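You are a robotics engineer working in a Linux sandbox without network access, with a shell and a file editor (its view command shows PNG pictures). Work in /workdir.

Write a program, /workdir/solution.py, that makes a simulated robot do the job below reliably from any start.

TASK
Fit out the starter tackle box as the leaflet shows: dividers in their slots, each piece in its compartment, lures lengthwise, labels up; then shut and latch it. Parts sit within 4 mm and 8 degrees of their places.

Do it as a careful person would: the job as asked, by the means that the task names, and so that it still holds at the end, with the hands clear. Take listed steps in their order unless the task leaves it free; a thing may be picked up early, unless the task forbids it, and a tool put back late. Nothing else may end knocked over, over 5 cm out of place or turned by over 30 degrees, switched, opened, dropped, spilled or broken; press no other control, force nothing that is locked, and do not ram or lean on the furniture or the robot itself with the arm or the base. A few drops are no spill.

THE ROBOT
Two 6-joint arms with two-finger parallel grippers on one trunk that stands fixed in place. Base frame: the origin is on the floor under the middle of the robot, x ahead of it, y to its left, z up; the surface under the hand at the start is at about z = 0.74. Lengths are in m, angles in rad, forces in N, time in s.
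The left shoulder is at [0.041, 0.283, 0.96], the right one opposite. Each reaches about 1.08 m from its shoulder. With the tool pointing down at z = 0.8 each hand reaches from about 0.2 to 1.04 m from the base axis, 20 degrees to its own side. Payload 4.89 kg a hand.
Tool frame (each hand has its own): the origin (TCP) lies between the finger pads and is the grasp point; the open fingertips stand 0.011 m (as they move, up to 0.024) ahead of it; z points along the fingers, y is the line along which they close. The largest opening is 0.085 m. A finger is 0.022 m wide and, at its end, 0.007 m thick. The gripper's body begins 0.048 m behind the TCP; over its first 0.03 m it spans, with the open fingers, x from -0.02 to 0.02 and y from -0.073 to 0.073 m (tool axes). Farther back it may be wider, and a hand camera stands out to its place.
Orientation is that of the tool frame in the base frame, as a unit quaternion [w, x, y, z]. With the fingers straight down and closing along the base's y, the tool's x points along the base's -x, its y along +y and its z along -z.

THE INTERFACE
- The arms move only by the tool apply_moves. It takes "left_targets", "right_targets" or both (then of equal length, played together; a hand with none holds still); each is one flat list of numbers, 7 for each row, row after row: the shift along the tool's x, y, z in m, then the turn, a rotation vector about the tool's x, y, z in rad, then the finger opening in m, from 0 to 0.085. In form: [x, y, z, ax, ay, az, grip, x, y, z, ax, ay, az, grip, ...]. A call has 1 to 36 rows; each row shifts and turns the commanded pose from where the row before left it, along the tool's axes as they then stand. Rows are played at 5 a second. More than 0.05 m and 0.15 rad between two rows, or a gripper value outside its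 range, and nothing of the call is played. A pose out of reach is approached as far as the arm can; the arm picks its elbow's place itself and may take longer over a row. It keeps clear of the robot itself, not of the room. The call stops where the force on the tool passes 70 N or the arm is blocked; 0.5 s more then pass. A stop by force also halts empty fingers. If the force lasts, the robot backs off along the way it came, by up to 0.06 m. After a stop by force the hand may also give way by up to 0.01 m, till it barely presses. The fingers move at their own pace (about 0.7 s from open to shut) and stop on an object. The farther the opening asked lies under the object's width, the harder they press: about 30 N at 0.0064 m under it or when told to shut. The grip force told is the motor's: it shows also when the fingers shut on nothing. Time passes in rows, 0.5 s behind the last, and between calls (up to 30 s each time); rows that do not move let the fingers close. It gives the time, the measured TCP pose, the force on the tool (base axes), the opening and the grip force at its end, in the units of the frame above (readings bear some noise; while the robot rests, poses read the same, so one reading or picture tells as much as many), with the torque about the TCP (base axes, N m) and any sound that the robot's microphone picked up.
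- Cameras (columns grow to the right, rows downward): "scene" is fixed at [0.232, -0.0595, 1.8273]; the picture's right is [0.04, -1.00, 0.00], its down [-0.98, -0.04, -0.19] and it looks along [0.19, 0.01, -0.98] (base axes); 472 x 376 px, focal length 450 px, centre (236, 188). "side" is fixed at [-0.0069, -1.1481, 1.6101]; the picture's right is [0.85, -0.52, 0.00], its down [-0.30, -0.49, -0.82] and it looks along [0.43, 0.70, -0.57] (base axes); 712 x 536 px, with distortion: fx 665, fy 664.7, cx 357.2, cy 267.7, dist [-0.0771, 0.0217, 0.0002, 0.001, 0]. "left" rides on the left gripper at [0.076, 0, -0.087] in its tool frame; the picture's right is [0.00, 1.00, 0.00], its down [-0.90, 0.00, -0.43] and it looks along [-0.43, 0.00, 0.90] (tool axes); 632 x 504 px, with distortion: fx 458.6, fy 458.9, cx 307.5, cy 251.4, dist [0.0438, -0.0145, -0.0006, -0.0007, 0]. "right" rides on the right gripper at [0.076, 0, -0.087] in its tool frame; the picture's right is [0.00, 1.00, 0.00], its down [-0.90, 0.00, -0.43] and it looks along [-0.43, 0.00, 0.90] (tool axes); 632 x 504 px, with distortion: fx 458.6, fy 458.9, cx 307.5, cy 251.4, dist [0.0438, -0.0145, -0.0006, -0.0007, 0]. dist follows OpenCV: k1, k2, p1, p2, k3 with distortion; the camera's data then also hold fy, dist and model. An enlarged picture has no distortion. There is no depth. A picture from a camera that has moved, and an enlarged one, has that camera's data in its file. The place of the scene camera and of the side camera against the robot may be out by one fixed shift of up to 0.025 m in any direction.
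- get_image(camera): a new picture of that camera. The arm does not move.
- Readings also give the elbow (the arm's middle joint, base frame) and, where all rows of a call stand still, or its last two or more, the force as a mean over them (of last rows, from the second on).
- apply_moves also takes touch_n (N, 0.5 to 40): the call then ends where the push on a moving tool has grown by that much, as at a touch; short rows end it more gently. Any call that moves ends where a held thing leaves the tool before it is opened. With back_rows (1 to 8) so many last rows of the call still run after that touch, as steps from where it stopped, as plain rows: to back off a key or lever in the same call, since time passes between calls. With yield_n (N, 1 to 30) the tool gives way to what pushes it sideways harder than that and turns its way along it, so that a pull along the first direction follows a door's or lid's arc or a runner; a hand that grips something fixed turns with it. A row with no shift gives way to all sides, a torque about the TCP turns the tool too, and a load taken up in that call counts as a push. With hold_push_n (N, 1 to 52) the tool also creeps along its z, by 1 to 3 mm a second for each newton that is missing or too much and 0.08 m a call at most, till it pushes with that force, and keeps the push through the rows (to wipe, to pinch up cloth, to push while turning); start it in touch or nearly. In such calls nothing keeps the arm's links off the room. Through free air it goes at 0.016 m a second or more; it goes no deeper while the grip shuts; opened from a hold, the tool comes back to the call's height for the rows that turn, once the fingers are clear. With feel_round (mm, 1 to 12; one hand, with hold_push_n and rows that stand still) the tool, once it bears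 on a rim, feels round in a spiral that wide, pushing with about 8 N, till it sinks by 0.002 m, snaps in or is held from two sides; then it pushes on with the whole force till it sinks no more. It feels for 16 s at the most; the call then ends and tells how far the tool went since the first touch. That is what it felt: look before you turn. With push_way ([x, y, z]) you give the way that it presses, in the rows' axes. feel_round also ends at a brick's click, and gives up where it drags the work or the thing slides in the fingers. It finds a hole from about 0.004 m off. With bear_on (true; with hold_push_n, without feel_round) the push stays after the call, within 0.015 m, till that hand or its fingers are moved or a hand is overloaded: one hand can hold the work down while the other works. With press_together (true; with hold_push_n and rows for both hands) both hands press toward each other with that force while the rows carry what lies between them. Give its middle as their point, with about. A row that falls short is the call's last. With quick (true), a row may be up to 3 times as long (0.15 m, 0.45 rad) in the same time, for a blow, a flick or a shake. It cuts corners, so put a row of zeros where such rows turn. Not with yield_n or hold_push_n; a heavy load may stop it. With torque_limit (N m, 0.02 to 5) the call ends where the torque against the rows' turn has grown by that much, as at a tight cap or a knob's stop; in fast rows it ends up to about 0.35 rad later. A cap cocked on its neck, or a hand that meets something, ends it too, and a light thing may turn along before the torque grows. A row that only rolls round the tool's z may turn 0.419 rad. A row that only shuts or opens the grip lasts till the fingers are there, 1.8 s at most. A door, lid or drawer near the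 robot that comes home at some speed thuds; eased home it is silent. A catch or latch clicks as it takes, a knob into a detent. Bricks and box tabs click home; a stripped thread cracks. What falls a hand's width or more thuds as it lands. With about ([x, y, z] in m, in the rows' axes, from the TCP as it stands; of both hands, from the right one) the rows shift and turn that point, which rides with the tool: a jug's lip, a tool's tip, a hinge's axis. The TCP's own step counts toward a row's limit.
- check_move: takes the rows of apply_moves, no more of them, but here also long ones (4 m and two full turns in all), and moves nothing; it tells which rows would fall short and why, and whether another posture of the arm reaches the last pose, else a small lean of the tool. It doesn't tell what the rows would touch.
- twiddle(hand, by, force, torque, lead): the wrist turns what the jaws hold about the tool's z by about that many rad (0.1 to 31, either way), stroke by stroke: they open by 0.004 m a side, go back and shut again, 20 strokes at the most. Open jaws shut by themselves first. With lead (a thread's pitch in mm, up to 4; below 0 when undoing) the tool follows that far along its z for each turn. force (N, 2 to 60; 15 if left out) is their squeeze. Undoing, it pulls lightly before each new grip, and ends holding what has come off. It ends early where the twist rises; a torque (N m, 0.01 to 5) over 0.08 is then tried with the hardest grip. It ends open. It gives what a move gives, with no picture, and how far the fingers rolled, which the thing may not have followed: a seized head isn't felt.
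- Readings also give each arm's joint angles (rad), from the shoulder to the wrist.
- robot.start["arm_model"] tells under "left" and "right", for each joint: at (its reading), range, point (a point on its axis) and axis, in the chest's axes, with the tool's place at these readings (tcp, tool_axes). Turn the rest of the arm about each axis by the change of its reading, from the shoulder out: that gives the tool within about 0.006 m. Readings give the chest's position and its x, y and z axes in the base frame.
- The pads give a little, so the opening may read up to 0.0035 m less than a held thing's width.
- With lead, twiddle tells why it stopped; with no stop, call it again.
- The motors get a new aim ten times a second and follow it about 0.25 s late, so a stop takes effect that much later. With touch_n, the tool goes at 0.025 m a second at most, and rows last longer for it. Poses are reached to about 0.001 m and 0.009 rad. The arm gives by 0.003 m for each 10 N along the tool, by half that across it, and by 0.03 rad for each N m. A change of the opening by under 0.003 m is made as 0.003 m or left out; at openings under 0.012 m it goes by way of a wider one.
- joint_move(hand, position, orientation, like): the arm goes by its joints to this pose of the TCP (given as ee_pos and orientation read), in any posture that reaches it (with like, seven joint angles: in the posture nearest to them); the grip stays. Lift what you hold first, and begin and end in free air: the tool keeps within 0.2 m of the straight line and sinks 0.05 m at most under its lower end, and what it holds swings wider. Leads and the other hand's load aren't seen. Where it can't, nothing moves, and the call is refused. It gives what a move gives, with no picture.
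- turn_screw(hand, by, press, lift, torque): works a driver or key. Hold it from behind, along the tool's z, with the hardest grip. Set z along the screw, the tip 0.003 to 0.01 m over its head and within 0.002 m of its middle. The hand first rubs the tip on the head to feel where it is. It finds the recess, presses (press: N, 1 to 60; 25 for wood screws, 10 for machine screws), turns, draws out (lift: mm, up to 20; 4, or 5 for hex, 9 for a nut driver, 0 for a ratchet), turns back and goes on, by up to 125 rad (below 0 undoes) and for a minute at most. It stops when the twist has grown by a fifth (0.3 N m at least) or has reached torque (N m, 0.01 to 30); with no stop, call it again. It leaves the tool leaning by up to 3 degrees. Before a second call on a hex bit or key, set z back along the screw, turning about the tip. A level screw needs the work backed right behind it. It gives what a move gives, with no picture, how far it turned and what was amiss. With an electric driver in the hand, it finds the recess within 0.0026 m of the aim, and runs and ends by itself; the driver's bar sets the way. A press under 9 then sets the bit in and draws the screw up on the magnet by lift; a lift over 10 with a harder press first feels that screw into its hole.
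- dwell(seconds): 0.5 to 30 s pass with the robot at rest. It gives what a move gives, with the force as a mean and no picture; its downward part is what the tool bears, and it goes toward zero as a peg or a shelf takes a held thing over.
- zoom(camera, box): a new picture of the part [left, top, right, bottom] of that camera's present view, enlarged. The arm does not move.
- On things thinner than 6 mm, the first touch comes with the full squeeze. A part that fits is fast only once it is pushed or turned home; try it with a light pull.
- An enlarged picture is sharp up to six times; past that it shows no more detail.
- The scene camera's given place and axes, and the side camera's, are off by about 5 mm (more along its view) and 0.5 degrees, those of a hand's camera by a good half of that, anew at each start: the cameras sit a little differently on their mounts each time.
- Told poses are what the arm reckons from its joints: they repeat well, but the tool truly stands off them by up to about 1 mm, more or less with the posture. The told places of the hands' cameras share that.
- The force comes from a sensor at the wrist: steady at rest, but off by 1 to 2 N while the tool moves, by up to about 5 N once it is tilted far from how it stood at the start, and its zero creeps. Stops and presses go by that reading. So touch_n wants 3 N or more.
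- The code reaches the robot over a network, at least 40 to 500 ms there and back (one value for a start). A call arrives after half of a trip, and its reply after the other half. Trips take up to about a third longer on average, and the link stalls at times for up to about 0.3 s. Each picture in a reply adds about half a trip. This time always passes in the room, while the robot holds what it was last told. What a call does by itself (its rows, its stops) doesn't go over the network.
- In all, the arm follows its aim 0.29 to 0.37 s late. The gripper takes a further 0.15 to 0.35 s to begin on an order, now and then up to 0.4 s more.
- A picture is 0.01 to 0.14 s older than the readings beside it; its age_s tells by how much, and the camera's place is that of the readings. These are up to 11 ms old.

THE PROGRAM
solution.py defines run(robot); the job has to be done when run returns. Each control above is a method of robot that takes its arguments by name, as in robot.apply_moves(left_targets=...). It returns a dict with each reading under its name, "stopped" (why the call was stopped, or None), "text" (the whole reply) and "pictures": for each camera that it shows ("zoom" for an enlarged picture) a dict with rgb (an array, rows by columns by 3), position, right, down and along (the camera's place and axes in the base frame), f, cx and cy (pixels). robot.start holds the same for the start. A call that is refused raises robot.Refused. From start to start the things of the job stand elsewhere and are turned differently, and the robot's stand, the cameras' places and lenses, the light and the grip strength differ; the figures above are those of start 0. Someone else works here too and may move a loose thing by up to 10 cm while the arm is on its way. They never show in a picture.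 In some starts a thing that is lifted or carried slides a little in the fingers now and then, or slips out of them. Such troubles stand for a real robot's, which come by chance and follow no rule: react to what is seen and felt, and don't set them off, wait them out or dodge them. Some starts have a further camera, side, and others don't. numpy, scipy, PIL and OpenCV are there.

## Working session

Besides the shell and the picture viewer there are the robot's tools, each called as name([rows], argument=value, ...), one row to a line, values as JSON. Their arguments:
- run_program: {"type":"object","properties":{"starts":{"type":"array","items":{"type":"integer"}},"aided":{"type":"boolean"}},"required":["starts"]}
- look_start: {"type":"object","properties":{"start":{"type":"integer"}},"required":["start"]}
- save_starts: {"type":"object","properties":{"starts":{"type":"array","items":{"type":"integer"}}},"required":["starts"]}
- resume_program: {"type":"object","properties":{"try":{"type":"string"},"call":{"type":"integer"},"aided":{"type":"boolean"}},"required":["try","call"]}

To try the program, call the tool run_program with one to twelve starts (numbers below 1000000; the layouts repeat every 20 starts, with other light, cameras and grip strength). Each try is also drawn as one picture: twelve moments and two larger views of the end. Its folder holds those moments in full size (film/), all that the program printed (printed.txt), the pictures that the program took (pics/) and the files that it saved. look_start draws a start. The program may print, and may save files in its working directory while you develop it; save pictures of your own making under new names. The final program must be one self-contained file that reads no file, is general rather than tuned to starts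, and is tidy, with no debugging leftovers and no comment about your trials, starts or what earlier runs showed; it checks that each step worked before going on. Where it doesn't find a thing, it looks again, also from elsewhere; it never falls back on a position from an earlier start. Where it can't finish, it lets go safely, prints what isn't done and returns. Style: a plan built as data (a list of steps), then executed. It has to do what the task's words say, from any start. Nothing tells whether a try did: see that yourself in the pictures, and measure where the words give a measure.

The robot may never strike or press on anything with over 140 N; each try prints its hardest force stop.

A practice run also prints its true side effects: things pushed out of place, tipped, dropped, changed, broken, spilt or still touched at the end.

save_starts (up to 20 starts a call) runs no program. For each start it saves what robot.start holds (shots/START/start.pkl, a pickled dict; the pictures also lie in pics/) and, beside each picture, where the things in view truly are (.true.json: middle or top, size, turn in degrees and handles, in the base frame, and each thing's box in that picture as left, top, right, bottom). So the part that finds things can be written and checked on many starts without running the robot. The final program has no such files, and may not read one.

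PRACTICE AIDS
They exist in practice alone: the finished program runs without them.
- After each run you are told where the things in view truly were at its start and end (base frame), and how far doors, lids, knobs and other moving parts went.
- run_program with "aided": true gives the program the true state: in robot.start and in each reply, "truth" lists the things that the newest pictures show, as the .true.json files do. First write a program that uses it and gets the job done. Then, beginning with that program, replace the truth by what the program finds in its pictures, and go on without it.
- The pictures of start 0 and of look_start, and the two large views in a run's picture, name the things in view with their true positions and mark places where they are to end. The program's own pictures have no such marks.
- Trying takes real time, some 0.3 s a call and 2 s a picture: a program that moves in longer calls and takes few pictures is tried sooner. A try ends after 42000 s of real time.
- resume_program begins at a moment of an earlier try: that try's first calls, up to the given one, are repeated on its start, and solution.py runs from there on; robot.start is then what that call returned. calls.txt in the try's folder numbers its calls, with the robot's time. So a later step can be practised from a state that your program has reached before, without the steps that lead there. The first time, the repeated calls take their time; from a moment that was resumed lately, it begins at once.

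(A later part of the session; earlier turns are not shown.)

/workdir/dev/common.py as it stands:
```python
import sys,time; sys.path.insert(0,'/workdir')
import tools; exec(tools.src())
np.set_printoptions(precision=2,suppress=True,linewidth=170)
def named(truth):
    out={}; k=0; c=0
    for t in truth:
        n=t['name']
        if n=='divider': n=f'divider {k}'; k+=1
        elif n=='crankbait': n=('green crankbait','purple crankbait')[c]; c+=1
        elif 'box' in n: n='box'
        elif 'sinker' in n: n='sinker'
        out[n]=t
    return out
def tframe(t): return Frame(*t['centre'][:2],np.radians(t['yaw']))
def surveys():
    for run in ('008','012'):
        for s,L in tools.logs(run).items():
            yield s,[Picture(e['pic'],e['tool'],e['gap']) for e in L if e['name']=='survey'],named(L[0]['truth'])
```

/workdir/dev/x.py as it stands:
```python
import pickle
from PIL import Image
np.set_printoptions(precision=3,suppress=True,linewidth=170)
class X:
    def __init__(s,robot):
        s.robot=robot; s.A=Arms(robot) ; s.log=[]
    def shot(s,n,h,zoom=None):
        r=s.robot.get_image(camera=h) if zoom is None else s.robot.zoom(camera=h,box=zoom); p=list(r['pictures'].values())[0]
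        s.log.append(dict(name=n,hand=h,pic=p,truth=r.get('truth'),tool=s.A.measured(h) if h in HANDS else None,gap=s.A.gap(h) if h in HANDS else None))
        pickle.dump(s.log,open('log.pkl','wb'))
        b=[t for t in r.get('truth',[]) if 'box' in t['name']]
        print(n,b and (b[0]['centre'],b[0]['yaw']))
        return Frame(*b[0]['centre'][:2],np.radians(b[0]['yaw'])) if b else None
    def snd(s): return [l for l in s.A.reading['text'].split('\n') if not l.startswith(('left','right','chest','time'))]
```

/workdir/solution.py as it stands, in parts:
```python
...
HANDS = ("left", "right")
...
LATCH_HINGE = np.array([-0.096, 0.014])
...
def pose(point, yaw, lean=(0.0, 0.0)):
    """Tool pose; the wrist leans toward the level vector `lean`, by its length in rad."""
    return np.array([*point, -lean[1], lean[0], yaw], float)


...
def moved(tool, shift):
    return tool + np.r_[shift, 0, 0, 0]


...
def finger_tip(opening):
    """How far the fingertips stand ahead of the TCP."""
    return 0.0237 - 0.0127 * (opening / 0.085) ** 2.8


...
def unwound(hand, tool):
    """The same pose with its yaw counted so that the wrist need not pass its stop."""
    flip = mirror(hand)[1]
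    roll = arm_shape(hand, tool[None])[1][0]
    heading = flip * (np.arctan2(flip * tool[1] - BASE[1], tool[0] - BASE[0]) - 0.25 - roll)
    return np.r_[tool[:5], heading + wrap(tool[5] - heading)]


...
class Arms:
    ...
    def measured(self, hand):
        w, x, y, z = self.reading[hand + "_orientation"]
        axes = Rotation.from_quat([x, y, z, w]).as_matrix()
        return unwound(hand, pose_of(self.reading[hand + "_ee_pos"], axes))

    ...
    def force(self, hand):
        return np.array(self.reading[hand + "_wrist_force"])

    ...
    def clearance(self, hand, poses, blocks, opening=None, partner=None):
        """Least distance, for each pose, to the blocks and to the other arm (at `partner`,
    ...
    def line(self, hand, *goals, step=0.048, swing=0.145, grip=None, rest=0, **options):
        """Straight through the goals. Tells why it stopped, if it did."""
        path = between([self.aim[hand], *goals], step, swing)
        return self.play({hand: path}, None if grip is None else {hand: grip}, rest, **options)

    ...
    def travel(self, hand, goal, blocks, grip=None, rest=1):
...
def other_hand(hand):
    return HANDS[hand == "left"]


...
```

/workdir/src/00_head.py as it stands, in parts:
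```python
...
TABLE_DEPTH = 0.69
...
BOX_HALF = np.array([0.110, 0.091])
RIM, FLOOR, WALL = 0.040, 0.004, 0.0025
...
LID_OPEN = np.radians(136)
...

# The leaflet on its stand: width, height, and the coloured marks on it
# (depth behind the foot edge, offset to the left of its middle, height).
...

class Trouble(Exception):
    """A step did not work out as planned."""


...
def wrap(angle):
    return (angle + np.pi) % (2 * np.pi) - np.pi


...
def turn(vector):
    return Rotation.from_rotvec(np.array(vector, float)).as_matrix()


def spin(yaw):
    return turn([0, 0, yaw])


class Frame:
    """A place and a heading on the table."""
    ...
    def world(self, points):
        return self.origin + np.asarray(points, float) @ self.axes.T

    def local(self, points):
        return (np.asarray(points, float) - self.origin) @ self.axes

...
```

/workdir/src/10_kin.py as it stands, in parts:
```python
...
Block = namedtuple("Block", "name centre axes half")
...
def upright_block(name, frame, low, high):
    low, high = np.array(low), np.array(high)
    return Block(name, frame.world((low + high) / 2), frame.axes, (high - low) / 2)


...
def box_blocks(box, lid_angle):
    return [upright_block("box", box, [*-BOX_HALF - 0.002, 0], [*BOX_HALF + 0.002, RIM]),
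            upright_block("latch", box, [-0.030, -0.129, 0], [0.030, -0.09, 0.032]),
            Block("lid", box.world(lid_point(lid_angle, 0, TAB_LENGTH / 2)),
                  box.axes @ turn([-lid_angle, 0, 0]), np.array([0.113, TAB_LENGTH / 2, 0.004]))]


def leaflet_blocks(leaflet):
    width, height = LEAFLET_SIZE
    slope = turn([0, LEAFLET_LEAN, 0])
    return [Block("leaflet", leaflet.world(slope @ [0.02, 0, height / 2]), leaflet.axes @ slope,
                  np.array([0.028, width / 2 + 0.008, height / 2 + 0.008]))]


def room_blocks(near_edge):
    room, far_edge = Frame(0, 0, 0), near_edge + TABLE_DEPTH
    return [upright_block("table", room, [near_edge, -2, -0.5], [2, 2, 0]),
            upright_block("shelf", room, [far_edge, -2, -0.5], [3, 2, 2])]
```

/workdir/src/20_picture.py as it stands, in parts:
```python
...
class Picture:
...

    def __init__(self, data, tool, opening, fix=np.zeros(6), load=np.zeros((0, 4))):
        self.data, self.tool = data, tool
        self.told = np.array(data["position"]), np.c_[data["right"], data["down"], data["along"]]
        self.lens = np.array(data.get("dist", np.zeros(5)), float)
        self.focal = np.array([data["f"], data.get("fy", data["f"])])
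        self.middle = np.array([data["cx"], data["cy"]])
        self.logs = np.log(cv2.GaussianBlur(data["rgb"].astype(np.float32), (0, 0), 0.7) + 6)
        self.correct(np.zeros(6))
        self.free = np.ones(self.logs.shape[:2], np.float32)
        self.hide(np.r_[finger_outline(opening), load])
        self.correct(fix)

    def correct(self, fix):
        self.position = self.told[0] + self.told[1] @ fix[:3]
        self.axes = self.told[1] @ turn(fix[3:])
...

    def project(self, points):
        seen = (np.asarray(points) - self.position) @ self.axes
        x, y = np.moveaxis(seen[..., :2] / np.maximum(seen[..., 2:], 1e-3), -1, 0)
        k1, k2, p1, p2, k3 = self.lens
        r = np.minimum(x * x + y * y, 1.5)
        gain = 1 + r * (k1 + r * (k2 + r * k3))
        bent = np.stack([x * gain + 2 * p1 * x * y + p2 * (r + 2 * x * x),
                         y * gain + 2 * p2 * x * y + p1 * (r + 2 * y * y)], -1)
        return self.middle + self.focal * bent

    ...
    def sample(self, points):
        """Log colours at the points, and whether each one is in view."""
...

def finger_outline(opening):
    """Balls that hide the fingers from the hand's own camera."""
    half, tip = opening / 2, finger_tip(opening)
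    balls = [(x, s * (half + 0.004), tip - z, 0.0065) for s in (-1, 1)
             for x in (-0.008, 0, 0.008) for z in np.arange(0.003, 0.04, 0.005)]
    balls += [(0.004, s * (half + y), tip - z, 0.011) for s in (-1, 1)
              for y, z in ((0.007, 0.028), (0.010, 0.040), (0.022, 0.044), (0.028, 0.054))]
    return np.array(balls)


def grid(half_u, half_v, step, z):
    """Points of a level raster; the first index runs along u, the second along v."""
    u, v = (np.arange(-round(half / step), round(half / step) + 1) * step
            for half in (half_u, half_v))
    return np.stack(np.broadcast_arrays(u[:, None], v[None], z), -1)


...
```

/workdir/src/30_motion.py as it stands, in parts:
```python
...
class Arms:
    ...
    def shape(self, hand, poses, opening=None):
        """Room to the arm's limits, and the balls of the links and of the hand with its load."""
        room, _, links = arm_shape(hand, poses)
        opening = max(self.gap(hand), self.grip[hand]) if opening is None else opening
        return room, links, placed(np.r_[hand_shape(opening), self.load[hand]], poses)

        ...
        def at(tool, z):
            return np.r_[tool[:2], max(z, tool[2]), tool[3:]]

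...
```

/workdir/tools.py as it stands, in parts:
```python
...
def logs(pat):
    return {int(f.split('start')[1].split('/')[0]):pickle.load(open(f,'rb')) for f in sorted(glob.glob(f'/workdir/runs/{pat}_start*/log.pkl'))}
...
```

View /workdir/v/a.png

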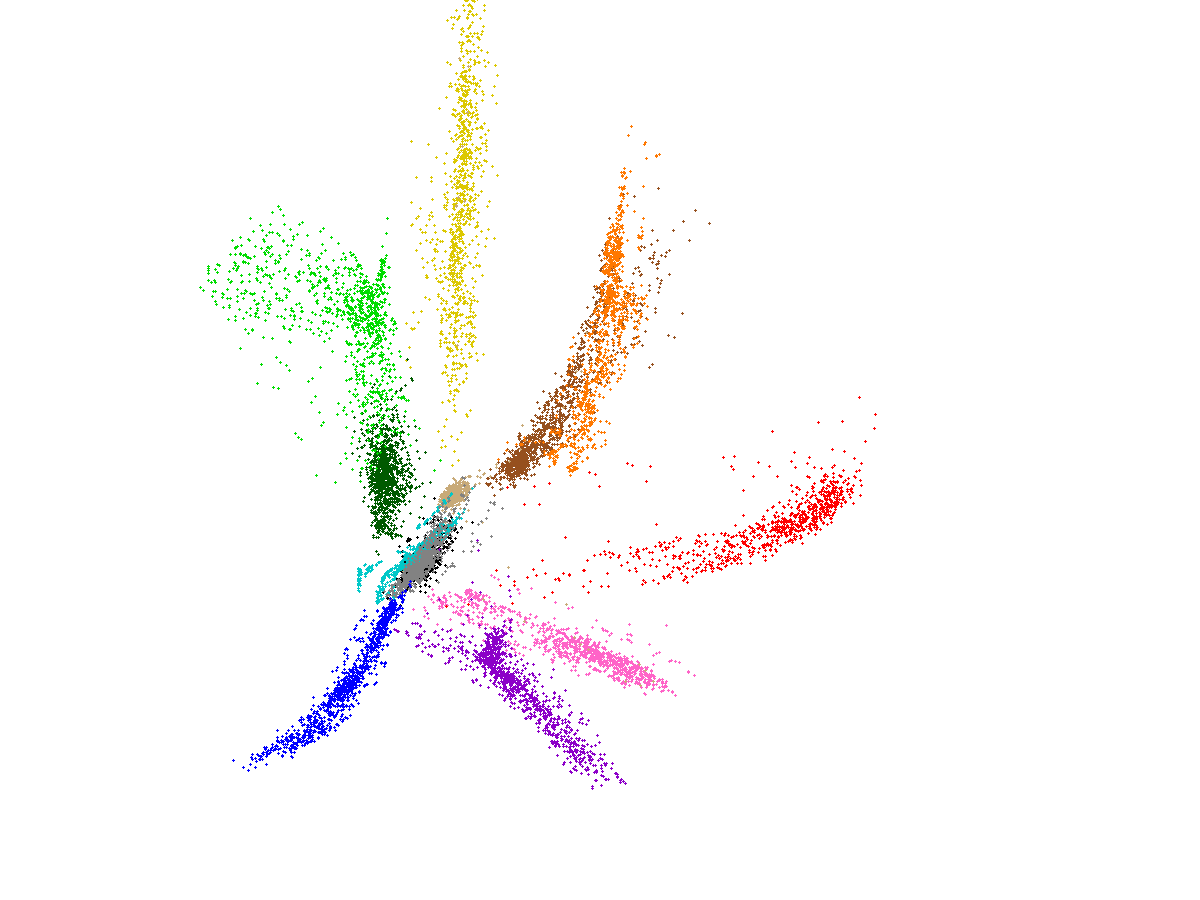

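```bash
cd /workdir && python3 - <<'E'
import re
s=open('src/00_head.py').read()
a=s.index('# The leaflet on its stand'); b=s.index('class Trouble')
s=s[:a]+'''# The leaflet on its stand, and the coloured marks on it (colour, depth behind
# the foot edge, offset to the left of its middle, height).
LEAFLET_WIDTH, LEAFLET_HEIGHT, LEAFLET_LEAN = 0.42, 0.305, np.radians(30)
LEAFLET_MARKS = (("blue", 0.113, 0.157, 0.201), ("pink", 0.077, 0.158, 0.137),
                 ("purple", 0.040, 0.139, 0.075), ("red", 0.077, 0.080, 0.138),
                 ("green", 0.077, -0.015, 0.137), ("yellow", 0.040, -0.041, 0.075))

# The rack of dividers.
RACK_HALF, RACK_PITCH, RACK_TOP = np.array([0.102, 0.035]), 0.034, 0.012

# The parts: kind, colour, length, width and height.
Part = namedtuple("Part", "kind colour length width height")
PARTS = {
    "leader spool": Part("tin", "blue", 0.044, 0.044, 0.018),
    "bead jar": Part("tin", "pink", 0.042, 0.042, 0.029),
    "hook tin": Part("tin", "yellow", 0.042, 0.042, 0.020),
    "bobber": Part("ball", "red", 0.030, 0.030, 0.030),
    "green crankbait": Part("lure", "green", 0.060, 0.020, 0.016),
    "purple crankbait": Part("lure", "purple", 0.060, 0.020, 0.016),
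    "split shot tin": Part("tin", "dark", 0.042, 0.042, 0.020),
    "popper": Part("lure", "white", 0.084, 0.019, 0.019),
    "sinker": Part("ball", "dark", 0.025, 0.025, 0.025),
}

# Ranges of hue (degrees), saturation and lightness, with the table's colour as the standard.
COLOURS = {
    "wood": ((45, 80), (0.22, 0.52), (-0.9, 0.6)),
    "rack": ((30, 67), (0.47, 9), (-9, -0.15)),
    "orange": ((32, 68), (0.75, 9), (-9, 9)),
    "olive": ((82, 135), (0.15, 0.70), (-9, -0.45)),
    "yellow": ((74, 91), (0.70, 9), (-9, 9)),
    "green": ((91, 145), (0.70, 9), (-1.2, 9)),
    "blue": ((205, 265), (0.18, 9), (-9, 9)),
    "purple": ((280, 322), (0.22, 9), (-9, 9)),
    "pink": ((323, 348), (0.25, 9), (-9, 9)),
    "red": ((352, 385), (0.60, 9), (-9, 9)),
    "dark": ((-999, 999), (-1, 0.19), (-9, -0.20)),
    "white": ((-999, 999), (-1, 0.19), (-0.15, 9)),
}
NEUTRAL = np.array([-0.15, -0.30])


'''+s[b:]
open('src/00_head.py','w').write(s)

s=open('src/10_kin.py').read()
a=s.index('def leaflet_blocks')
s=s[:a]+'''def leaflet_blocks(leaflet):
    """The sloping sheet, and the stand behind it in steps."""
    half, slope = LEAFLET_WIDTH / 2, turn([0, LEAFLET_LEAN, 0])
    sheet = Block("leaflet", leaflet.world(slope @ [0.004, 0, LEAFLET_HEIGHT / 2]), leaflet.axes @ slope,
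                  np.array([0.006, half, LEAFLET_HEIGHT / 2]))
    return [sheet] + [upright_block("leaflet", leaflet, [z * np.tan(LEAFLET_LEAN), -half, 0], [0.17, half, z])
                      for z in (0.04, 0.10, 0.18, 0.26)]


def room_blocks(near_edge):
    room, far_edge = Frame(0, 0, 0), near_edge + TABLE_DEPTH
    return [upright_block("table", room, [near_edge, -2, -0.5], [2, 2, 0]),
            upright_block("shelf", room, [far_edge, -2, -0.5], [3, 2, 2])]


'''
open('src/10_kin.py','w').write(s)

s=open('src/20_picture.py').read()
s=s.replace('''        self.correct(fix)

    def correct''','''        self.correct(fix)
        self.table = table_colour(self.logs[::4, ::4][self.free[::4, ::4] > 0], table)

    def correct''').replace("fix=np.zeros(6), load=np.zeros((0, 4))):","fix=np.zeros(6), load=np.zeros((0, 4)), table=None):")
s=s.replace('''    def project(self''','''    def cover(self, block):
        """Masks out what a block hides."""
        lattice = np.array(list(product(np.linspace(-1, 1, 9), repeat=3)))
        points = block.centre + (lattice * block.half) @ block.axes.T
        points = points[(points - self.position) @ self.axes[:, 2] > 0.02]
        if len(points):
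            hull = cv2.convexHull(np.round(self.project(points)).astype(np.int32))
            cv2.fillConvexPoly(self.free, hull, 0)

    def project(self''')
s=s.replace('''def finger_outline''','''    def tones(self, points):
        """Hue, saturation and lightness at the points, and whether each one is in view."""
        colours, free = self.sample(points)
        colours = colours - self.table
        a, b = np.moveaxis(-np.diff(colours, axis=-1) - NEUTRAL, -1, 0)
        return (np.degrees(np.arctan2(b, a)), np.hypot(a, b), colours.mean(-1)), free


def table_colour(logs, usual=None):
    """The log colour of the wood among the pixels; `usual` where little of it shows."""
    warm, yellow = (-np.diff(logs, axis=1)).T
    light = logs.mean(1)
    wood = ((warm + yellow > 0.4) & (warm > 0.1) & (warm < 0.5) & (yellow < 0.8)
            & (light > np.percentile(light, 95) - 0.7))
    if wood.mean() < 0.08:
        return np.median(logs, 0) if usual is None else usual
    return np.median(logs[wood], 0)


def likeness(tones, colour):
    """From 0 to 1, how well the tones fit a named colour."""
    ranges = COLOURS[colour]
    middle = np.mean(ranges[0])
    values = ((tones[0] - middle + 180) % 360 - 180 + middle, *tones[1:])
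    fit = 1.0
    for value, (low, high), soft in zip(values, ranges, (8, 0.08, 0.2)):
        fit = fit * np.clip(0.5 + np.minimum(value - low, high - value) / soft, 0, 1)
    return fit.astype(np.float32)


def finger_outline''').replace("> 0.99)\n\n\n    def tones","> 0.99)\n\n    def tones")
open('src/20_picture.py','w').write(s)
E
cat > src/24_survey.py <<'E'
# ---------------------------------------------------------------- finding things from afar

class Chart:
    """Several pictures laid together as a plan of the table."""

    def __init__(self, pictures, centre=(0.65, -0.05), half=(0.50, 0.75), step=0.003):
        self.pictures, self.step = pictures, step
        self.points = Frame(*centre, 0).world(grid(*half, step, 0))
        self.wanted = np.ones(self.points.shape[:2], bool)
        self.levels = {}

    def layer(self, colour, height):
        """How much of a colour shows at a height, and how well each place is seen."""
        if height not in self.levels:
            self.levels[height] = [p.tones(self.points + [0, 0, height]) for p in self.pictures]
        views = self.levels[height]
        count = sum(free.astype(np.float32) for _, free in views)
        total = sum(likeness(tones, colour) * free for tones, free in views)
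        return total / np.maximum(count, 1), np.minimum(count, 1)

    def match(self, model, yaws=(0.0,)):
        """The best place for a model, and its score. The model is a list of
        (colour, height, points, weight); unseen points count for nothing."""
        layers = [self.layer(colour, height) for colour, height, _, _ in model]
        best = (None, -np.inf)
        for yaw in yaws:
            score = 0
            for (share, _), (_, _, points, weight) in zip(layers, model):
                cells = np.round(points @ spin(yaw)[:2, :2].T / self.step).astype(int)
                reach = abs(cells).max()
                kernel = np.zeros((2 * reach + 1,) * 2, np.float32)
                np.add.at(kernel, tuple((cells + reach).T), weight / len(cells))
                score = score + cv2.filter2D(share, -1, kernel, borderType=cv2.BORDER_CONSTANT)
            score = np.where(self.wanted, score, -1)
            index = np.unravel_index(score.argmax(), score.shape)
            if score[index] > best[1]:
                best = Frame(*self.points[index][:2], yaw), float(score[index])
        return best

    def rule_out(self, frame, half):
        self.wanted &= (abs(frame.local(self.points)[..., :2]) > half).any(-1)


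def patch(half_u, half_v, centre=(0.0, 0.0)):
    return grid(half_u, half_v, 0.001, 0)[..., :2].reshape(-1, 2) + centre


def oval_band(half_u, half_v, inner, outer):
    """Points between two ovals, `inner` and `outer` wider than the given one."""
    points = patch(half_u + outer, half_v + outer)
    inside = [np.hypot(*(points / (np.array([half_u, half_v]) + max(more, 1e-4 - half_v))).T) <= 1
              for more in (inner, outer)]
    return points[inside[1] & ~inside[0]]


def frame_band(half, inner, outer):
    points = patch(*(half + outer))
    return points[(abs(points) > half + inner).any(1)]


def find_table(chart):
    """The table's near edge; the chart is kept to the table from here on."""
    wood, seen = chart.layer("wood", 0.0)
    x, y = chart.points[:, 0, 0], chart.points[0, :, 1]
    middle = abs(y) < 0.45
    near = x[np.argmax(wood[:, middle].sum(1) > 0.4 * np.maximum(seen[:, middle].sum(1), 20))]
    front = (x > near) & (x < near + 0.3)
    across = y[wood[front].mean(0) > 0.3]
    centre, half = np.array([[near + TABLE_DEPTH / 2, (across.max() + across.min()) / 2],
                             [TABLE_DEPTH / 2, np.ptp(across) / 2]])
    return Frame(*centre, 0), half


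def find_leaflet(chart):
    model = [(colour, z, patch(0.008, 0.014, (x, y)), 1 / len(LEAFLET_MARKS))
             for colour, x, y, z in LEAFLET_MARKS]
    return chart.match(model, np.arange(-0.8, 0.8, 0.02))


def find_box(chart, yaws=np.arange(-np.pi, np.pi, 0.05)):
    model = [("olive", RIM, patch(*BOX_HALF), 0.7), ("olive", RIM, frame_band(BOX_HALF, 0.004, 0.03), -0.7),
             ("orange", 0.02, patch(0.025, 0.012, (0, -0.113)), 0.3)]
    return chart.match(model, yaws)


def find_rack(chart):
    model = [("rack", 0.015, patch(*RACK_HALF), 1.0), ("rack", 0.015, frame_band(RACK_HALF, 0.005, 0.02), -1.0),
             ("wood", 0.015, patch(*RACK_HALF), -1.0)]
    return chart.match(model, np.arange(-np.pi, 0, 0.04))


def find_part(chart, part):
    half = part.length / 2, part.width / 2
    model = [(part.colour, 0.015, oval_band(*half, -1, -0.001), 1.0),
             (part.colour, 0.015, oval_band(*half, 0.006, 0.016), -1.5)]
    return chart.match(model, np.arange(0, np.pi, 0.15) if part.kind == "lure" else (0.0,))


E
cat > dev/t_survey.py <<'E'
exec(open('/workdir/dev/common.py').read())
import pickle
out={}
for s,P,T in surveys():
    t=time.time(); chart=Chart(P,step=.004)
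    table,half=find_table(chart)
    leaf,ls=find_leaflet(chart); box,bs=find_box(chart); B=tframe(T['box'])
    for p in P:
        for b in leaflet_blocks(leaf)+box_blocks(box,LID_OPEN)[1:]: p.cover(b._replace(half=b.half+.006))
    chart=Chart(P); chart.wanted=(abs(table.local(chart.points)[...,:2])<half-.01).all(-1)
    rack,rs=find_rack(chart); R=np.mean([T[f'divider {k}']['centre'][:2] for k in range(6)],0)
    print(s,'edge %.3f'%(table.xy[0]-half[0]),'leaf',leaf.xy,'%.2f %.2f'%(leaf.yaw,ls),'box %.0f %.1f %.2f'%(np.linalg.norm(box.xy-B.xy)*1e3,np.degrees(wrap(box.yaw-B.yaw)),bs),'rack %.0f %.0f %.2f'%(np.linalg.norm(rack.xy-R)*1e3,np.degrees(rack.yaw)-T['divider 0']['yaw'],rs),end=' | ')
    for n,part in PARTS.items():
        f,sc=find_part(chart,part); e=np.linalg.norm(f.xy-T[n]['centre'][:2])*1e3
        u,v,_=B.local(tframe(T[n]).origin)
        print('%s%.0f:%.2f'%('L' if abs(u)<.13 and 0<v<.26 else '',e,sc),end=' ')
        if sc>.3: chart.rule_out(f,[part.length/2+.01,part.width/2+.01])
    print('%.1fs'%(time.time()-t))
    out[s%20]=(table.xy[0]-half[0],(*leaf.xy,leaf.yaw))
pickle.dump(out,open('/workdir/dev/rooms.pkl','wb'))
E
python3 dev/t_survey.py
```

```text
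21 edge 0.238 leaf [ 0.7  -0.37] 0.10 0.99 box 3 -0.7 0.90 rack 2 -1 0.51 | 3:0.93 5:0.86 5:0.97 1:0.98 3:0.81 2:0.77 4:0.80 9:0.91 1:0.73 7.7s
22 edge 0.390 leaf [ 0.84 -0.4 ] 0.02 0.79 box 1 0.5 0.90 rack 3 -1 0.62 | 1:0.95 2:0.56 1:0.98 L318:0.01 7:0.81 1:0.65 2:0.78 6:0.91 3:0.41 7.6s
23 edge 0.390 leaf [ 0.83 -0.47] 0.08 0.83 box 2 -0.9 0.89 rack 2 -2 0.74 | 2:0.87 3:0.89 1:0.97 1:0.87 5:0.73 4:0.78 4:0.69 12:0.87 1:0.69 7.5s
24 edge 0.242 leaf [ 0.67 -0.33] -0.04 0.95 box 4 -1.0 0.87 rack 1 -1 0.68 | 1:0.98 1:0.85 2:0.90 3:0.93 3:0.71 4:0.79 2:0.83 14:0.79 2:0.58 7.2s
40 edge 0.242 leaf [ 0.71 -0.43] 0.02 0.99 box 3 -1.2 0.88 rack 4 -1 0.63 | 2:0.93 2:0.89 0:0.87 4:0.96 3:0.79 4:0.77 1:0.76 8:0.80 6:0.60 7.9s
41 edge 0.242 leaf [ 0.7  -0.37] 0.10 0.99 box 3 -0.7 0.93 rack 1 -3 0.30 | 2:0.91 2:0.90 1:0.95 3:0.97 6:0.82 5:0.76 1:0.76 5:0.92 1:0.73 8.0s
42 edge 0.390 leaf [ 0.85 -0.41] 0.06 0.83 box 3 0.5 0.85 rack 2 -1 0.64 | 4:0.95 2:0.70 3:0.93 L6:0.54 4:0.85 5:0.78 2:0.70 4:0.88 5:0.62 7.7s
43 edge 0.390 leaf [ 0.83 -0.47] 0.14 0.83 box 2 -0.9 0.85 rack 2 -2 0.68 | 1:0.92 2:0.92 2:0.95 2:0.92 4:0.69 2:0.80 3:0.81 8:0.91 4:0.61 7.6s
44 edge 0.238 leaf [ 0.66 -0.33] -0.08 0.98 box 8 -1.0 0.88 rack 7 -1 0.58 | 4:0.94 5:0.90 6:0.92 6:0.98 4:0.68 1:0.83 4:0.83 12:0.88 4:0.67 7.2s
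45 edge 0.390 leaf [ 0.85 -0.37] 0.00 0.83 box 6 1.0 0.88 rack 9 1 0.78 | 4:0.89 6:0.79 4:0.87 6:0.84 5:0.74 4:0.68 6:0.59 11:0.80 6:0.54 7.3s
46 edge 0.290 leaf [ 0.75 -0.36] 0.06 1.00 box 3 0.7 0.89 rack 4 -1 0.65 | 4:0.81 L6:0.49 3:0.97 1:0.94 8:0.81 6:0.73 1:0.44 6:0.89 1:0.64 7.6s
47 edge 0.390 leaf [ 0.86 -0.35] 0.04 0.83 box 1 0.8 0.92 rack 5 2 0.60 | 4:0.92 3:0.93 4:0.99 4:0.93 5:0.71 4:0.73 2:0.76 4:0.90 3:0.56 7.4s
48 edge 0.290 leaf [ 0.75 -0.29] -0.04 1.00 box 2 0.5 0.94 rack 4 -1 0.78 | 1:0.95 2:0.95 4:0.99 1:0.88 3:0.93 6:0.83 1:0.75 5:0.85 4:0.65 7.0s
49 edge 0.342 leaf [ 0.77 -0.43] -0.02 0.98 box 4 0.5 0.83 rack 2 -2 0.59 | 6:0.93 7:0.92 4:0.99 2:0.98 5:0.67 2:0.77 5:0.83 6:0.91 4:0.70 7.2s
```

```bash
cd /workdir && cat > dev/l3.py <<'E'
def latch_point(theta):
    c,s=np.cos(theta),np.sin(theta)
    return LATCH_HINGE+[-max(.032*c+.0015*s,.029*c+.0075*s),.032*s-.0015*c]
def run(robot):
    x=X(robot); A=x.A; box=Frame(.661,-.0117,np.radians(4)); leaf=Frame(.70,-.37,.1)
    room=room_blocks(.24)+leaflet_blocks(leaf); blocks=box_blocks(box,0)+room
    best=None
    for h,k,u,kb in product(HANDS,range(4),(0,-.015,.015),(0,2)):
        o=other_hand(h); depth=.011 if k%2 else .0075
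        P=np.array([pose(box.world([u,v-depth,z-.013+.0237]),box.yaw+k*np.pi/2) for v,z in map(latch_point,np.radians(np.arange(10,91,5)))]); P[:,5]=unwound(h,P[0])[5]
        B=unwound(o,pose(box.world([0,.091+.012,.022+finger_tip(.07)]),box.yaw+np.pi/2+kb*np.pi/2))
        c=min(A.clearance(h,P,room[1:],0,partner=B).min(),A.clearance(o,B,room,.07,partner=P[-1]).min())
        if best is None or c>best[0]: best=(c,h,k,u,kb,P,B)
    print(best[:5]); _,h,k,u,kb,P,B=best; o=other_hand(h); V=box.axes[:,1]
    A.travel(h,moved(P[0],-.004*V+[0,0,.08]),blocks,grip=0)
    A.travel(o,moved(B,.004*V+[0,0,.06]),blocks,grip=.07)
    print(A.line(o,moved(B,.004*V),B,touch_n=4)); x.shot('back',o)
    print(A.line(h,moved(P[0],-.004*V),touch_n=4)); x.shot('pre',h)
    f=lambda: (box.local(box.origin+A.force(h)),box.local(box.origin+A.force(o)),box.local(A.measured(h)[:3])*1e3,x.snd())
    print(f())
    print(A.line(h,moved(P[0],.008*V),step=.001,touch_n=3),f()); x.shot('touch',h)
    off=(A.aim[h]-P[0])[:3]@V; print('off',off)
    P[:,:3]+=(off+.0015)*V
    for p in P[::2]:
        print(A.line(h,p,step=.003,rest=1),f()); x.shot('arc',h)
    for i in range(8):
        print(A.line(h,moved(A.aim[h],.002*V),rest=1),f())
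        if 'click' in A.reading['text'] or np.linalg.norm(A.force(h))>50: break
    x.shot('pushed',h)
    A.line(h,moved(A.aim[h],-.015*V),step=.004); A.line(o,moved(A.aim[o],.004*V),moved(A.aim[o],.004*V+[0,0,.08]));A.line(h,moved(A.aim[h],[0,0,.06])); x.shot('end',h)
E
cat src/*.py dev/x.py dev/l3.py > solution.py
```

```text
(no output)
```

resume_program(try="010_start1", call=17, aided=true)

```text
start 1: the program ran to its end; ended at 82 s after 39 calls; force stops 0; side effects: none; picture: runs/013_start1/film.png
truly, at the start (base frame, m): starter tackle box middle [0.661, -0.011, 0.76], turned 4.0 degrees; divider middle [0.554, 0.315, 0.762], turned -58.0 degrees; divider middle [0.572, 0.286, 0.762], turned -58.0 degrees; divider middle [0.59, 0.257, 0.762], turned -58.0 degrees; divider middle [0.608, 0.228, 0.762], turned -58.0 degrees; divider middle [0.626, 0.2, 0.762], turned -58.0 degrees; divider middle [0.644, 0.171, 0.762], turned -58.0 degrees; leader spool middle [0.5, 0.012, 0.749], turned 80.0 degrees; popper middle [0.391, -0.331, 0.749], turned 132.0 degrees; split shot tin middle [0.377, 0.074, 0.75], turned -130.0 degrees; bead jar middle [0.322, 0.194, 0.754], turned 3.0 degrees; bobber middle [0.624, -0.285, 0.756], turned 32.0 degrees; crankbait middle [0.394, -0.024, 0.748], turned 174.0 degrees; crankbait middle [0.492, -0.069, 0.748], turned -112.0 degrees; cannonball sinker middle [0.528, -0.388, 0.753], turned 5.0 degrees; hook tin middle [0.427, 0.2, 0.75], turned 143.0 degrees
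truly, at the end (base frame, m): starter tackle box middle [0.661, -0.008, 0.76], turned 4.0 degrees; divider middle [0.554, 0.315, 0.762], turned -58.0 degrees; divider middle [0.572, 0.286, 0.762], turned -58.0 degrees; divider middle [0.59, 0.257, 0.762], turned -58.0 degrees; divider middle [0.608, 0.228, 0.762], turned -58.0 degrees; divider middle [0.626, 0.2, 0.762], turned -58.0 degrees; divider middle [0.644, 0.171, 0.762], turned -58.0 degrees; leader spool middle [0.5, 0.012, 0.749], turned 80.0 degrees; popper middle [0.391, -0.331, 0.749], turned 132.0 degrees; split shot tin middle [0.377, 0.074, 0.75], turned -130.0 degrees; bobber middle [0.624, -0.285, 0.756], turned 32.0 degrees; crankbait middle [0.394, -0.024, 0.748], turned 174.0 degrees; crankbait middle [0.492, -0.069, 0.748], turned -112.0 degrees; cannonball sinker middle [0.528, -0.388, 0.753], turned 5.0 degrees; hook tin middle [0.427, 0.2, 0.75], turned 143.0 degrees; starter box latch middle [0.667, -0.107, 0.773], turned to 7.9 degrees (shut 0.0, open 80.0)
truly, parts that move: starter box latch turns from 0 (shut) to 80 (open) degrees: 7.9 at the start, 7.9 to 7.9 on the way, 7.9 at the end
e force on the tool changed by as much as was asked; the commanded pose now lies on the row's line, as far along as the tool got"])
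touch ([0.661, -0.012, 0.76], 4.0)
off -0.004021913010014894
None (array([-0.161, -6.605,  4.3  ]), array([0.713, 4.461, 0.2  ]), array([ -14.775, -139.609,   30.8  ]), [])
arc ([0.661, -0.011, 0.76], 4.0)
None (array([ 1.208, -7.102,  1.1  ]), array([0.333, 6.192, 0.3  ]), array([ -15.09 , -138.384,   34.8  ]), [])
arc ([0.661, -0.01, 0.76], 4.0)
None (array([-0.254, -6.498,  2.1  ]), array([0.625, 6.071, 0.3  ]), array([ -14.95 , -136.389,   40.5  ]), [])
arc ([0.661, -0.01, 0.76], 4.0)
None (array([ 0.5  , -5.749,  1.2  ]), array([0.525, 6.078, 0.2  ]), array([ -14.99 , -134.081,   45.   ]), [])
arc ([0.661, -0.01, 0.76], 4.0)
None (array([-0.576, -5.373,  2.3  ]), array([0.618, 5.971, 0.6  ]), array([ -14.908, -131.48 ,   50.   ]), [])
arc ([0.661, -0.01, 0.76], 4.0)
None (array([-1.212, -4.426,  3.5  ]), array([0.725, 6.064, 0.2  ]), array([ -15.084, -128.26 ,   54.1  ]), [])
arc ([0.661, -0.01, 0.76], 4.0)
None (array([-0.541, -4.874,  5.6  ]), array([ 0.618,  5.971, -0.1  ]), array([ -14.932, -124.662,   57.3  ]), [])
arc ([0.661, -0.01, 0.76], 4.0)
None (array([-1.667, -5.196,  9.4  ]), array([0.896, 5.651, 0.   ]), array([ -14.897, -119.853,   60.3  ]), [])
arc ([0.661, -0.01, 0.76], 4.0)
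None (array([-1.711, -8.702, 10.7  ]), array([ 1.196,  5.63 , -0.1  ]), array([ -14.298, -115.584,   61.6  ]), [])
arc ([0.661, -0.01, 0.76], 4.0)
None (array([-1.347, -9.229, 11.2  ]), array([0.975, 5.345, 0.1  ]), array([ -14.571, -113.761,   62.1  ]), [])
None (array([ -1.185, -12.648,  10.3  ]), array([0.836, 7.66 , 0.2  ]), array([ -14.295, -112.677,   62.1  ]), [])
None (array([ -1.752, -15.014,  10.5  ]), array([ 0.705, 10.075, -0.1  ]), array([ -14.118, -111.587,   62.1  ]), [])
None (array([ -1.905, -17.209,  10.6  ]), array([ 0.538, 11.992,  0.2  ]), array([ -13.749, -110.61 ,   62.2  ]), [])
None (array([ -0.384, -19.822,  10.8  ]), array([ 0.791, 14.179,  0.2  ]), array([ -13.7  , -109.912,   62.5  ]), [])
None (array([ -0.751, -22.202,  11.3  ]), array([ 0.773, 16.787,  1.   ]), array([ -13.71 , -108.608,   62.4  ]), [])
None (array([ -0.447, -25.03 ,  11.2  ]), array([ 0.94 , 19.181,  1.4  ]), array([ -13.647, -107.71 ,   62.4  ]), [])
None (array([ -1.754, -27.946,  13.8  ]), array([ 0.672, 22.508,  1.7  ]), array([ -13.649, -106.307,   62.5  ]), [])
pushed ([0.661, -0.005, 0.76], 4.0)
end ([0.661, -0.008, 0.76], 4.0)
```

```bash
cd /workdir && head -12 runs/013_start1/printed.txt | cut -c1-400; python3 - <<'E'
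import tools
L=tools.logs('013')[1]
print([e['name'] for e in L]); print([t for t in L[-1]['truth'] if 'latch' in t['name']])
tools.sheet([L[k]['pic']['rgb'] for k in (0,2,5,7,9,11,12,13)],4,'v/a.png',.65)
E
```

```text
(np.float64(0.013853014965068355), 'right', 0, -0.015, 0)
None
back ([0.661, -0.012, 0.76], 4.0)
stopped in row 2 (right hand): the force on the tool changed by as much as was asked; the commanded pose now lies on the row's line, as far along as the tool got
pre ([0.661, -0.012, 0.76], 4.0)
(array([-0.334, -0.478, -0.4  ]), array([0.534, 0.464, 0.   ]), array([ -15.28 , -139.674,   39.5  ]), ["stopped in row 2 (right hand): the force on the tool changed by as much as was asked; the commanded pose now lies on the row's line, as far along as the tool got"])
stopped in row 3 (right hand): the force on the tool changed by as much as was asked; the commanded pose now lies on the row's line, as far along as the tool got (array([-0.135, -0.492,  0.4  ]), array([0.682, 1.155, 0.   ]), array([ -14.953, -139.296,   40.1  ]), ["stopped in row 3 (right hand): the force on the tool changed by as much as was asked; the commanded pose now lies on the row's line, 
touch ([0.661, -0.012, 0.76], 4.0)
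off -0.004021913010014894
None (array([-0.161, -6.605,  4.3  ]), array([0.713, 4.461, 0.2  ]), array([ -14.775, -139.609,   30.8  ]), [])
arc ([0.661, -0.011, 0.76], 4.0)
None (array([ 1.208, -7.102,  1.1  ]), array([0.333, 6.192, 0.3  ]), array([ -15.09 , -138.384,   34.8  ]), [])
['back', 'pre', 'touch', 'arc', 'arc', 'arc', 'arc', 'arc', 'arc', 'arc', 'arc', 'arc', 'pushed', 'end']
[]
```

View /workdir/v/a.png

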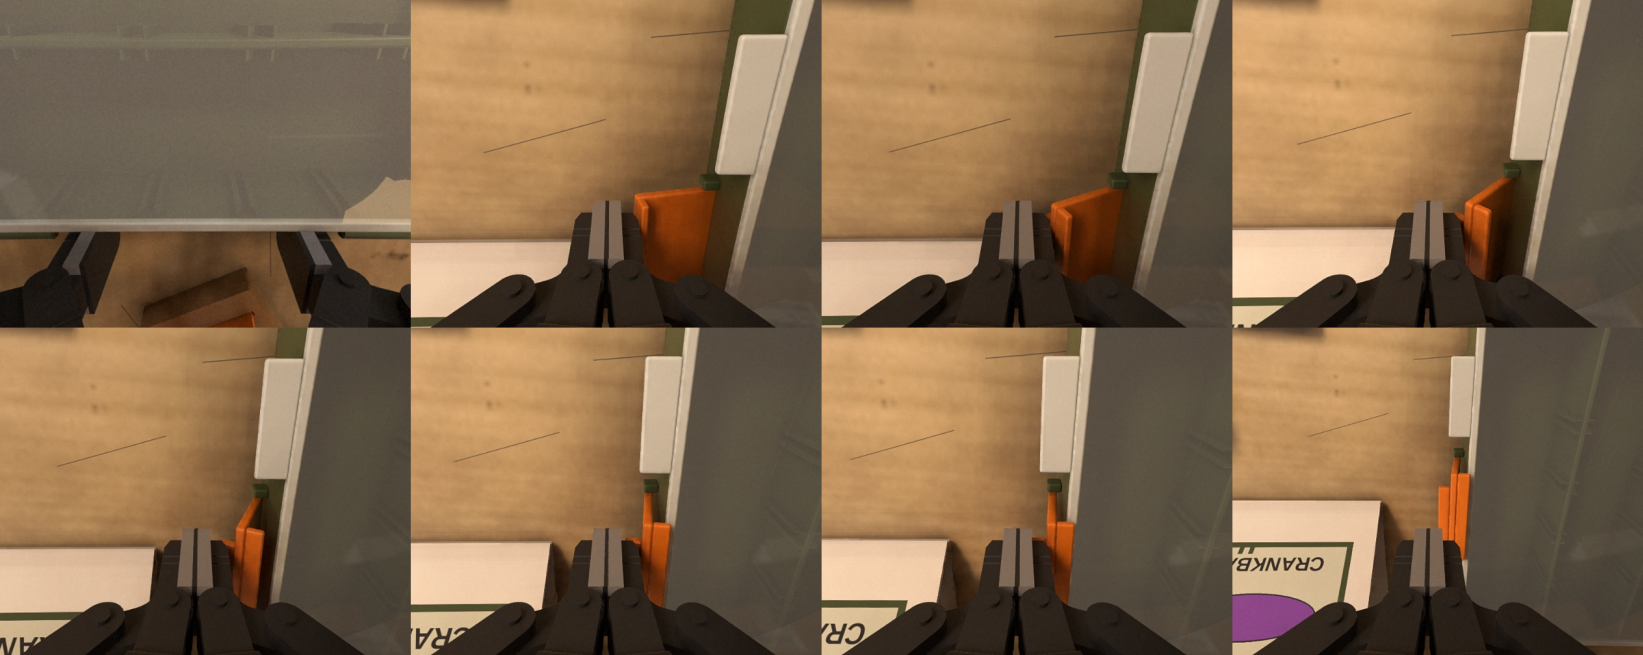

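```bash
cd /workdir && python3 - <<'E'
s=open('dev/l3.py').read()
s=s.replace("depth=.011 if k%2 else .0075","depth=.0115")
a=s.index("    for p in P[::2]"); b=s.index("    x.shot('pushed'")
s=s[:a]+'''    print(A.line(h,*P[:14],step=.004,rest=1),f())
    q=P[-1].copy(); q[2]=.74+.058
    print(A.line(h,moved(A.aim[h],-.006*V),moved(q,-.012*V),rest=1),f()); x.shot('off',h)
    print(A.line(h,moved(q,-.002*V),step=.003,rest=1),f())
    for i in range(16):
        print(A.line(h,moved(A.aim[h],.002*V),rest=1),f())
        if 'click' in A.reading['text'] or np.linalg.norm(A.force(h))>56: break
'''+s[b:]
s=s.replace("x.snd())","[t[:80] for t in x.snd()])").replace("(box.local(box.origin+A.force(h)),box.local(box.origin+A.force(o)),box.local(A.measured(h)[:3])*1e3,","(np.r_[box.local(box.origin+A.force(h)),box.local(box.origin+A.force(o))[1],box.local(A.measured(h)[:3])[1:]*1e3].round(1).tolist(),")
open('dev/l3.py','w').write(s)
E
cat src/*.py dev/x.py dev/l3.py > solution.py
```

```text
(no output)
```

resume_program(try="010_start1", call=17, aided=true)

```text
start 1: the program ran to its end; ended at 70 s after 24 calls; force stops 0; side effects: none; picture: runs/014_start1/film.png
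truly, at the start (base frame, m): starter tackle box middle [0.661, -0.011, 0.76], turned 4.0 degrees; divider middle [0.554, 0.315, 0.762], turned -58.0 degrees; divider middle [0.572, 0.286, 0.762], turned -58.0 degrees; divider middle [0.59, 0.257, 0.762], turned -58.0 degrees; divider middle [0.608, 0.228, 0.762], turned -58.0 degrees; divider middle [0.626, 0.2, 0.762], turned -58.0 degrees; divider middle [0.644, 0.171, 0.762], turned -58.0 degrees; leader spool middle [0.5, 0.012, 0.749], turned 80.0 degrees; popper middle [0.391, -0.331, 0.749], turned 132.0 degrees; split shot tin middle [0.377, 0.074, 0.75], turned -130.0 degrees; bead jar middle [0.322, 0.194, 0.754], turned 3.0 degrees; bobber middle [0.624, -0.285, 0.756], turned 32.0 degrees; crankbait middle [0.394, -0.024, 0.748], turned 174.0 degrees; crankbait middle [0.492, -0.069, 0.748], turned -112.0 degrees; cannonball sinker middle [0.528, -0.388, 0.753], turned 5.0 degrees; hook tin middle [0.427, 0.2, 0.75], turned 143.0 degrees
truly, at the end (base frame, m): starter tackle box middle [0.661, -0.011, 0.76], turned 4.0 degrees; divider middle [0.554, 0.315, 0.762], turned -58.0 degrees; divider middle [0.572, 0.286, 0.762], turned -58.0 degrees; divider middle [0.59, 0.257, 0.762], turned -58.0 degrees; divider middle [0.608, 0.228, 0.762], turned -58.0 degrees; divider middle [0.626, 0.2, 0.762], turned -58.0 degrees; divider middle [0.644, 0.171, 0.762], turned -58.0 degrees; leader spool middle [0.5, 0.012, 0.749], turned 80.0 degrees; popper middle [0.391, -0.331, 0.749], turned 132.0 degrees; split shot tin middle [0.377, 0.074, 0.75], turned -130.0 degrees; bobber middle [0.624, -0.285, 0.756], turned 32.0 degrees; crankbait middle [0.394, -0.024, 0.748], turned 174.0 degrees; crankbait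 middle [0.492, -0.069, 0.748], turned -112.0 degrees; cannonball sinker middle [0.528, -0.388, 0.753], turned 5.0 degrees; hook tin middle [0.427, 0.2, 0.75], turned 143.0 degrees; starter box latch middle [0.668, -0.108, 0.773], turned to 0.0 degrees (shut 0.0, open 80.0)
truly, parts that move: starter box latch turns from 0 (shut) to 80 (open) degrees: 0 at the start, 0 to 0 on the way, 0 at the end
(np.float64(0.012816807228257399), 'right', 0, -0.015, 0)
None
back ([0.661, -0.012, 0.76], 4.0)
None
pre ([0.661, -0.012, 0.76], 4.0)
([-0.4, -0.6, 0.3, 0.4, -142.8, 29.7], [])
stopped in row 5 (right hand): the force on the tool changed by as much as was asked; the commanded pose now lies on the row's line, as far along as the tool got ([-0.2, -1.1, 0.5, 0.4, -141.1, 29.2], ['stopped in row 5 (right hand): the force on the tool changed by as much as was a'])
touch ([0.661, -0.012, 0.76], 4.0)
off -0.0018245039478569666
None ([-0.6, -0.8, 0.1, 1.0, -122.6, 55.3], [])
None ([-0.4, -0.5, 0.0, 0.5, -127.9, 58.0], [])
off ([0.661, -0.012, 0.76], 4.0)
None ([-0.3, -7.9, 1.7, 5.2, -119.6, 58.9], [])
None ([-1.0, -10.5, 3.2, 7.9, -118.6, 58.9], [])
None ([-0.0, -12.9, 2.9, 10.5, -117.8, 59.2], [])
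None ([-1.0, -17.0, 3.8, 13.4, -116.3, 59.2], [])
None ([-0.8, -18.9, 2.9, 15.3, -115.4, 59.4], [])
None ([-1.3, -21.2, 3.1, 18.0, -114.5, 59.6], [])
None ([-1.4, -25.0, 5.7, 20.7, -113.5, 59.4], [])
None ([-2.1, -23.5, 5.8, 21.0, -111.0, 60.2], ['heard: click'])
pushed ([0.662, -0.005, 0.76], 4.0)
end ([0.661, -0.011, 0.76], 4.0)
```

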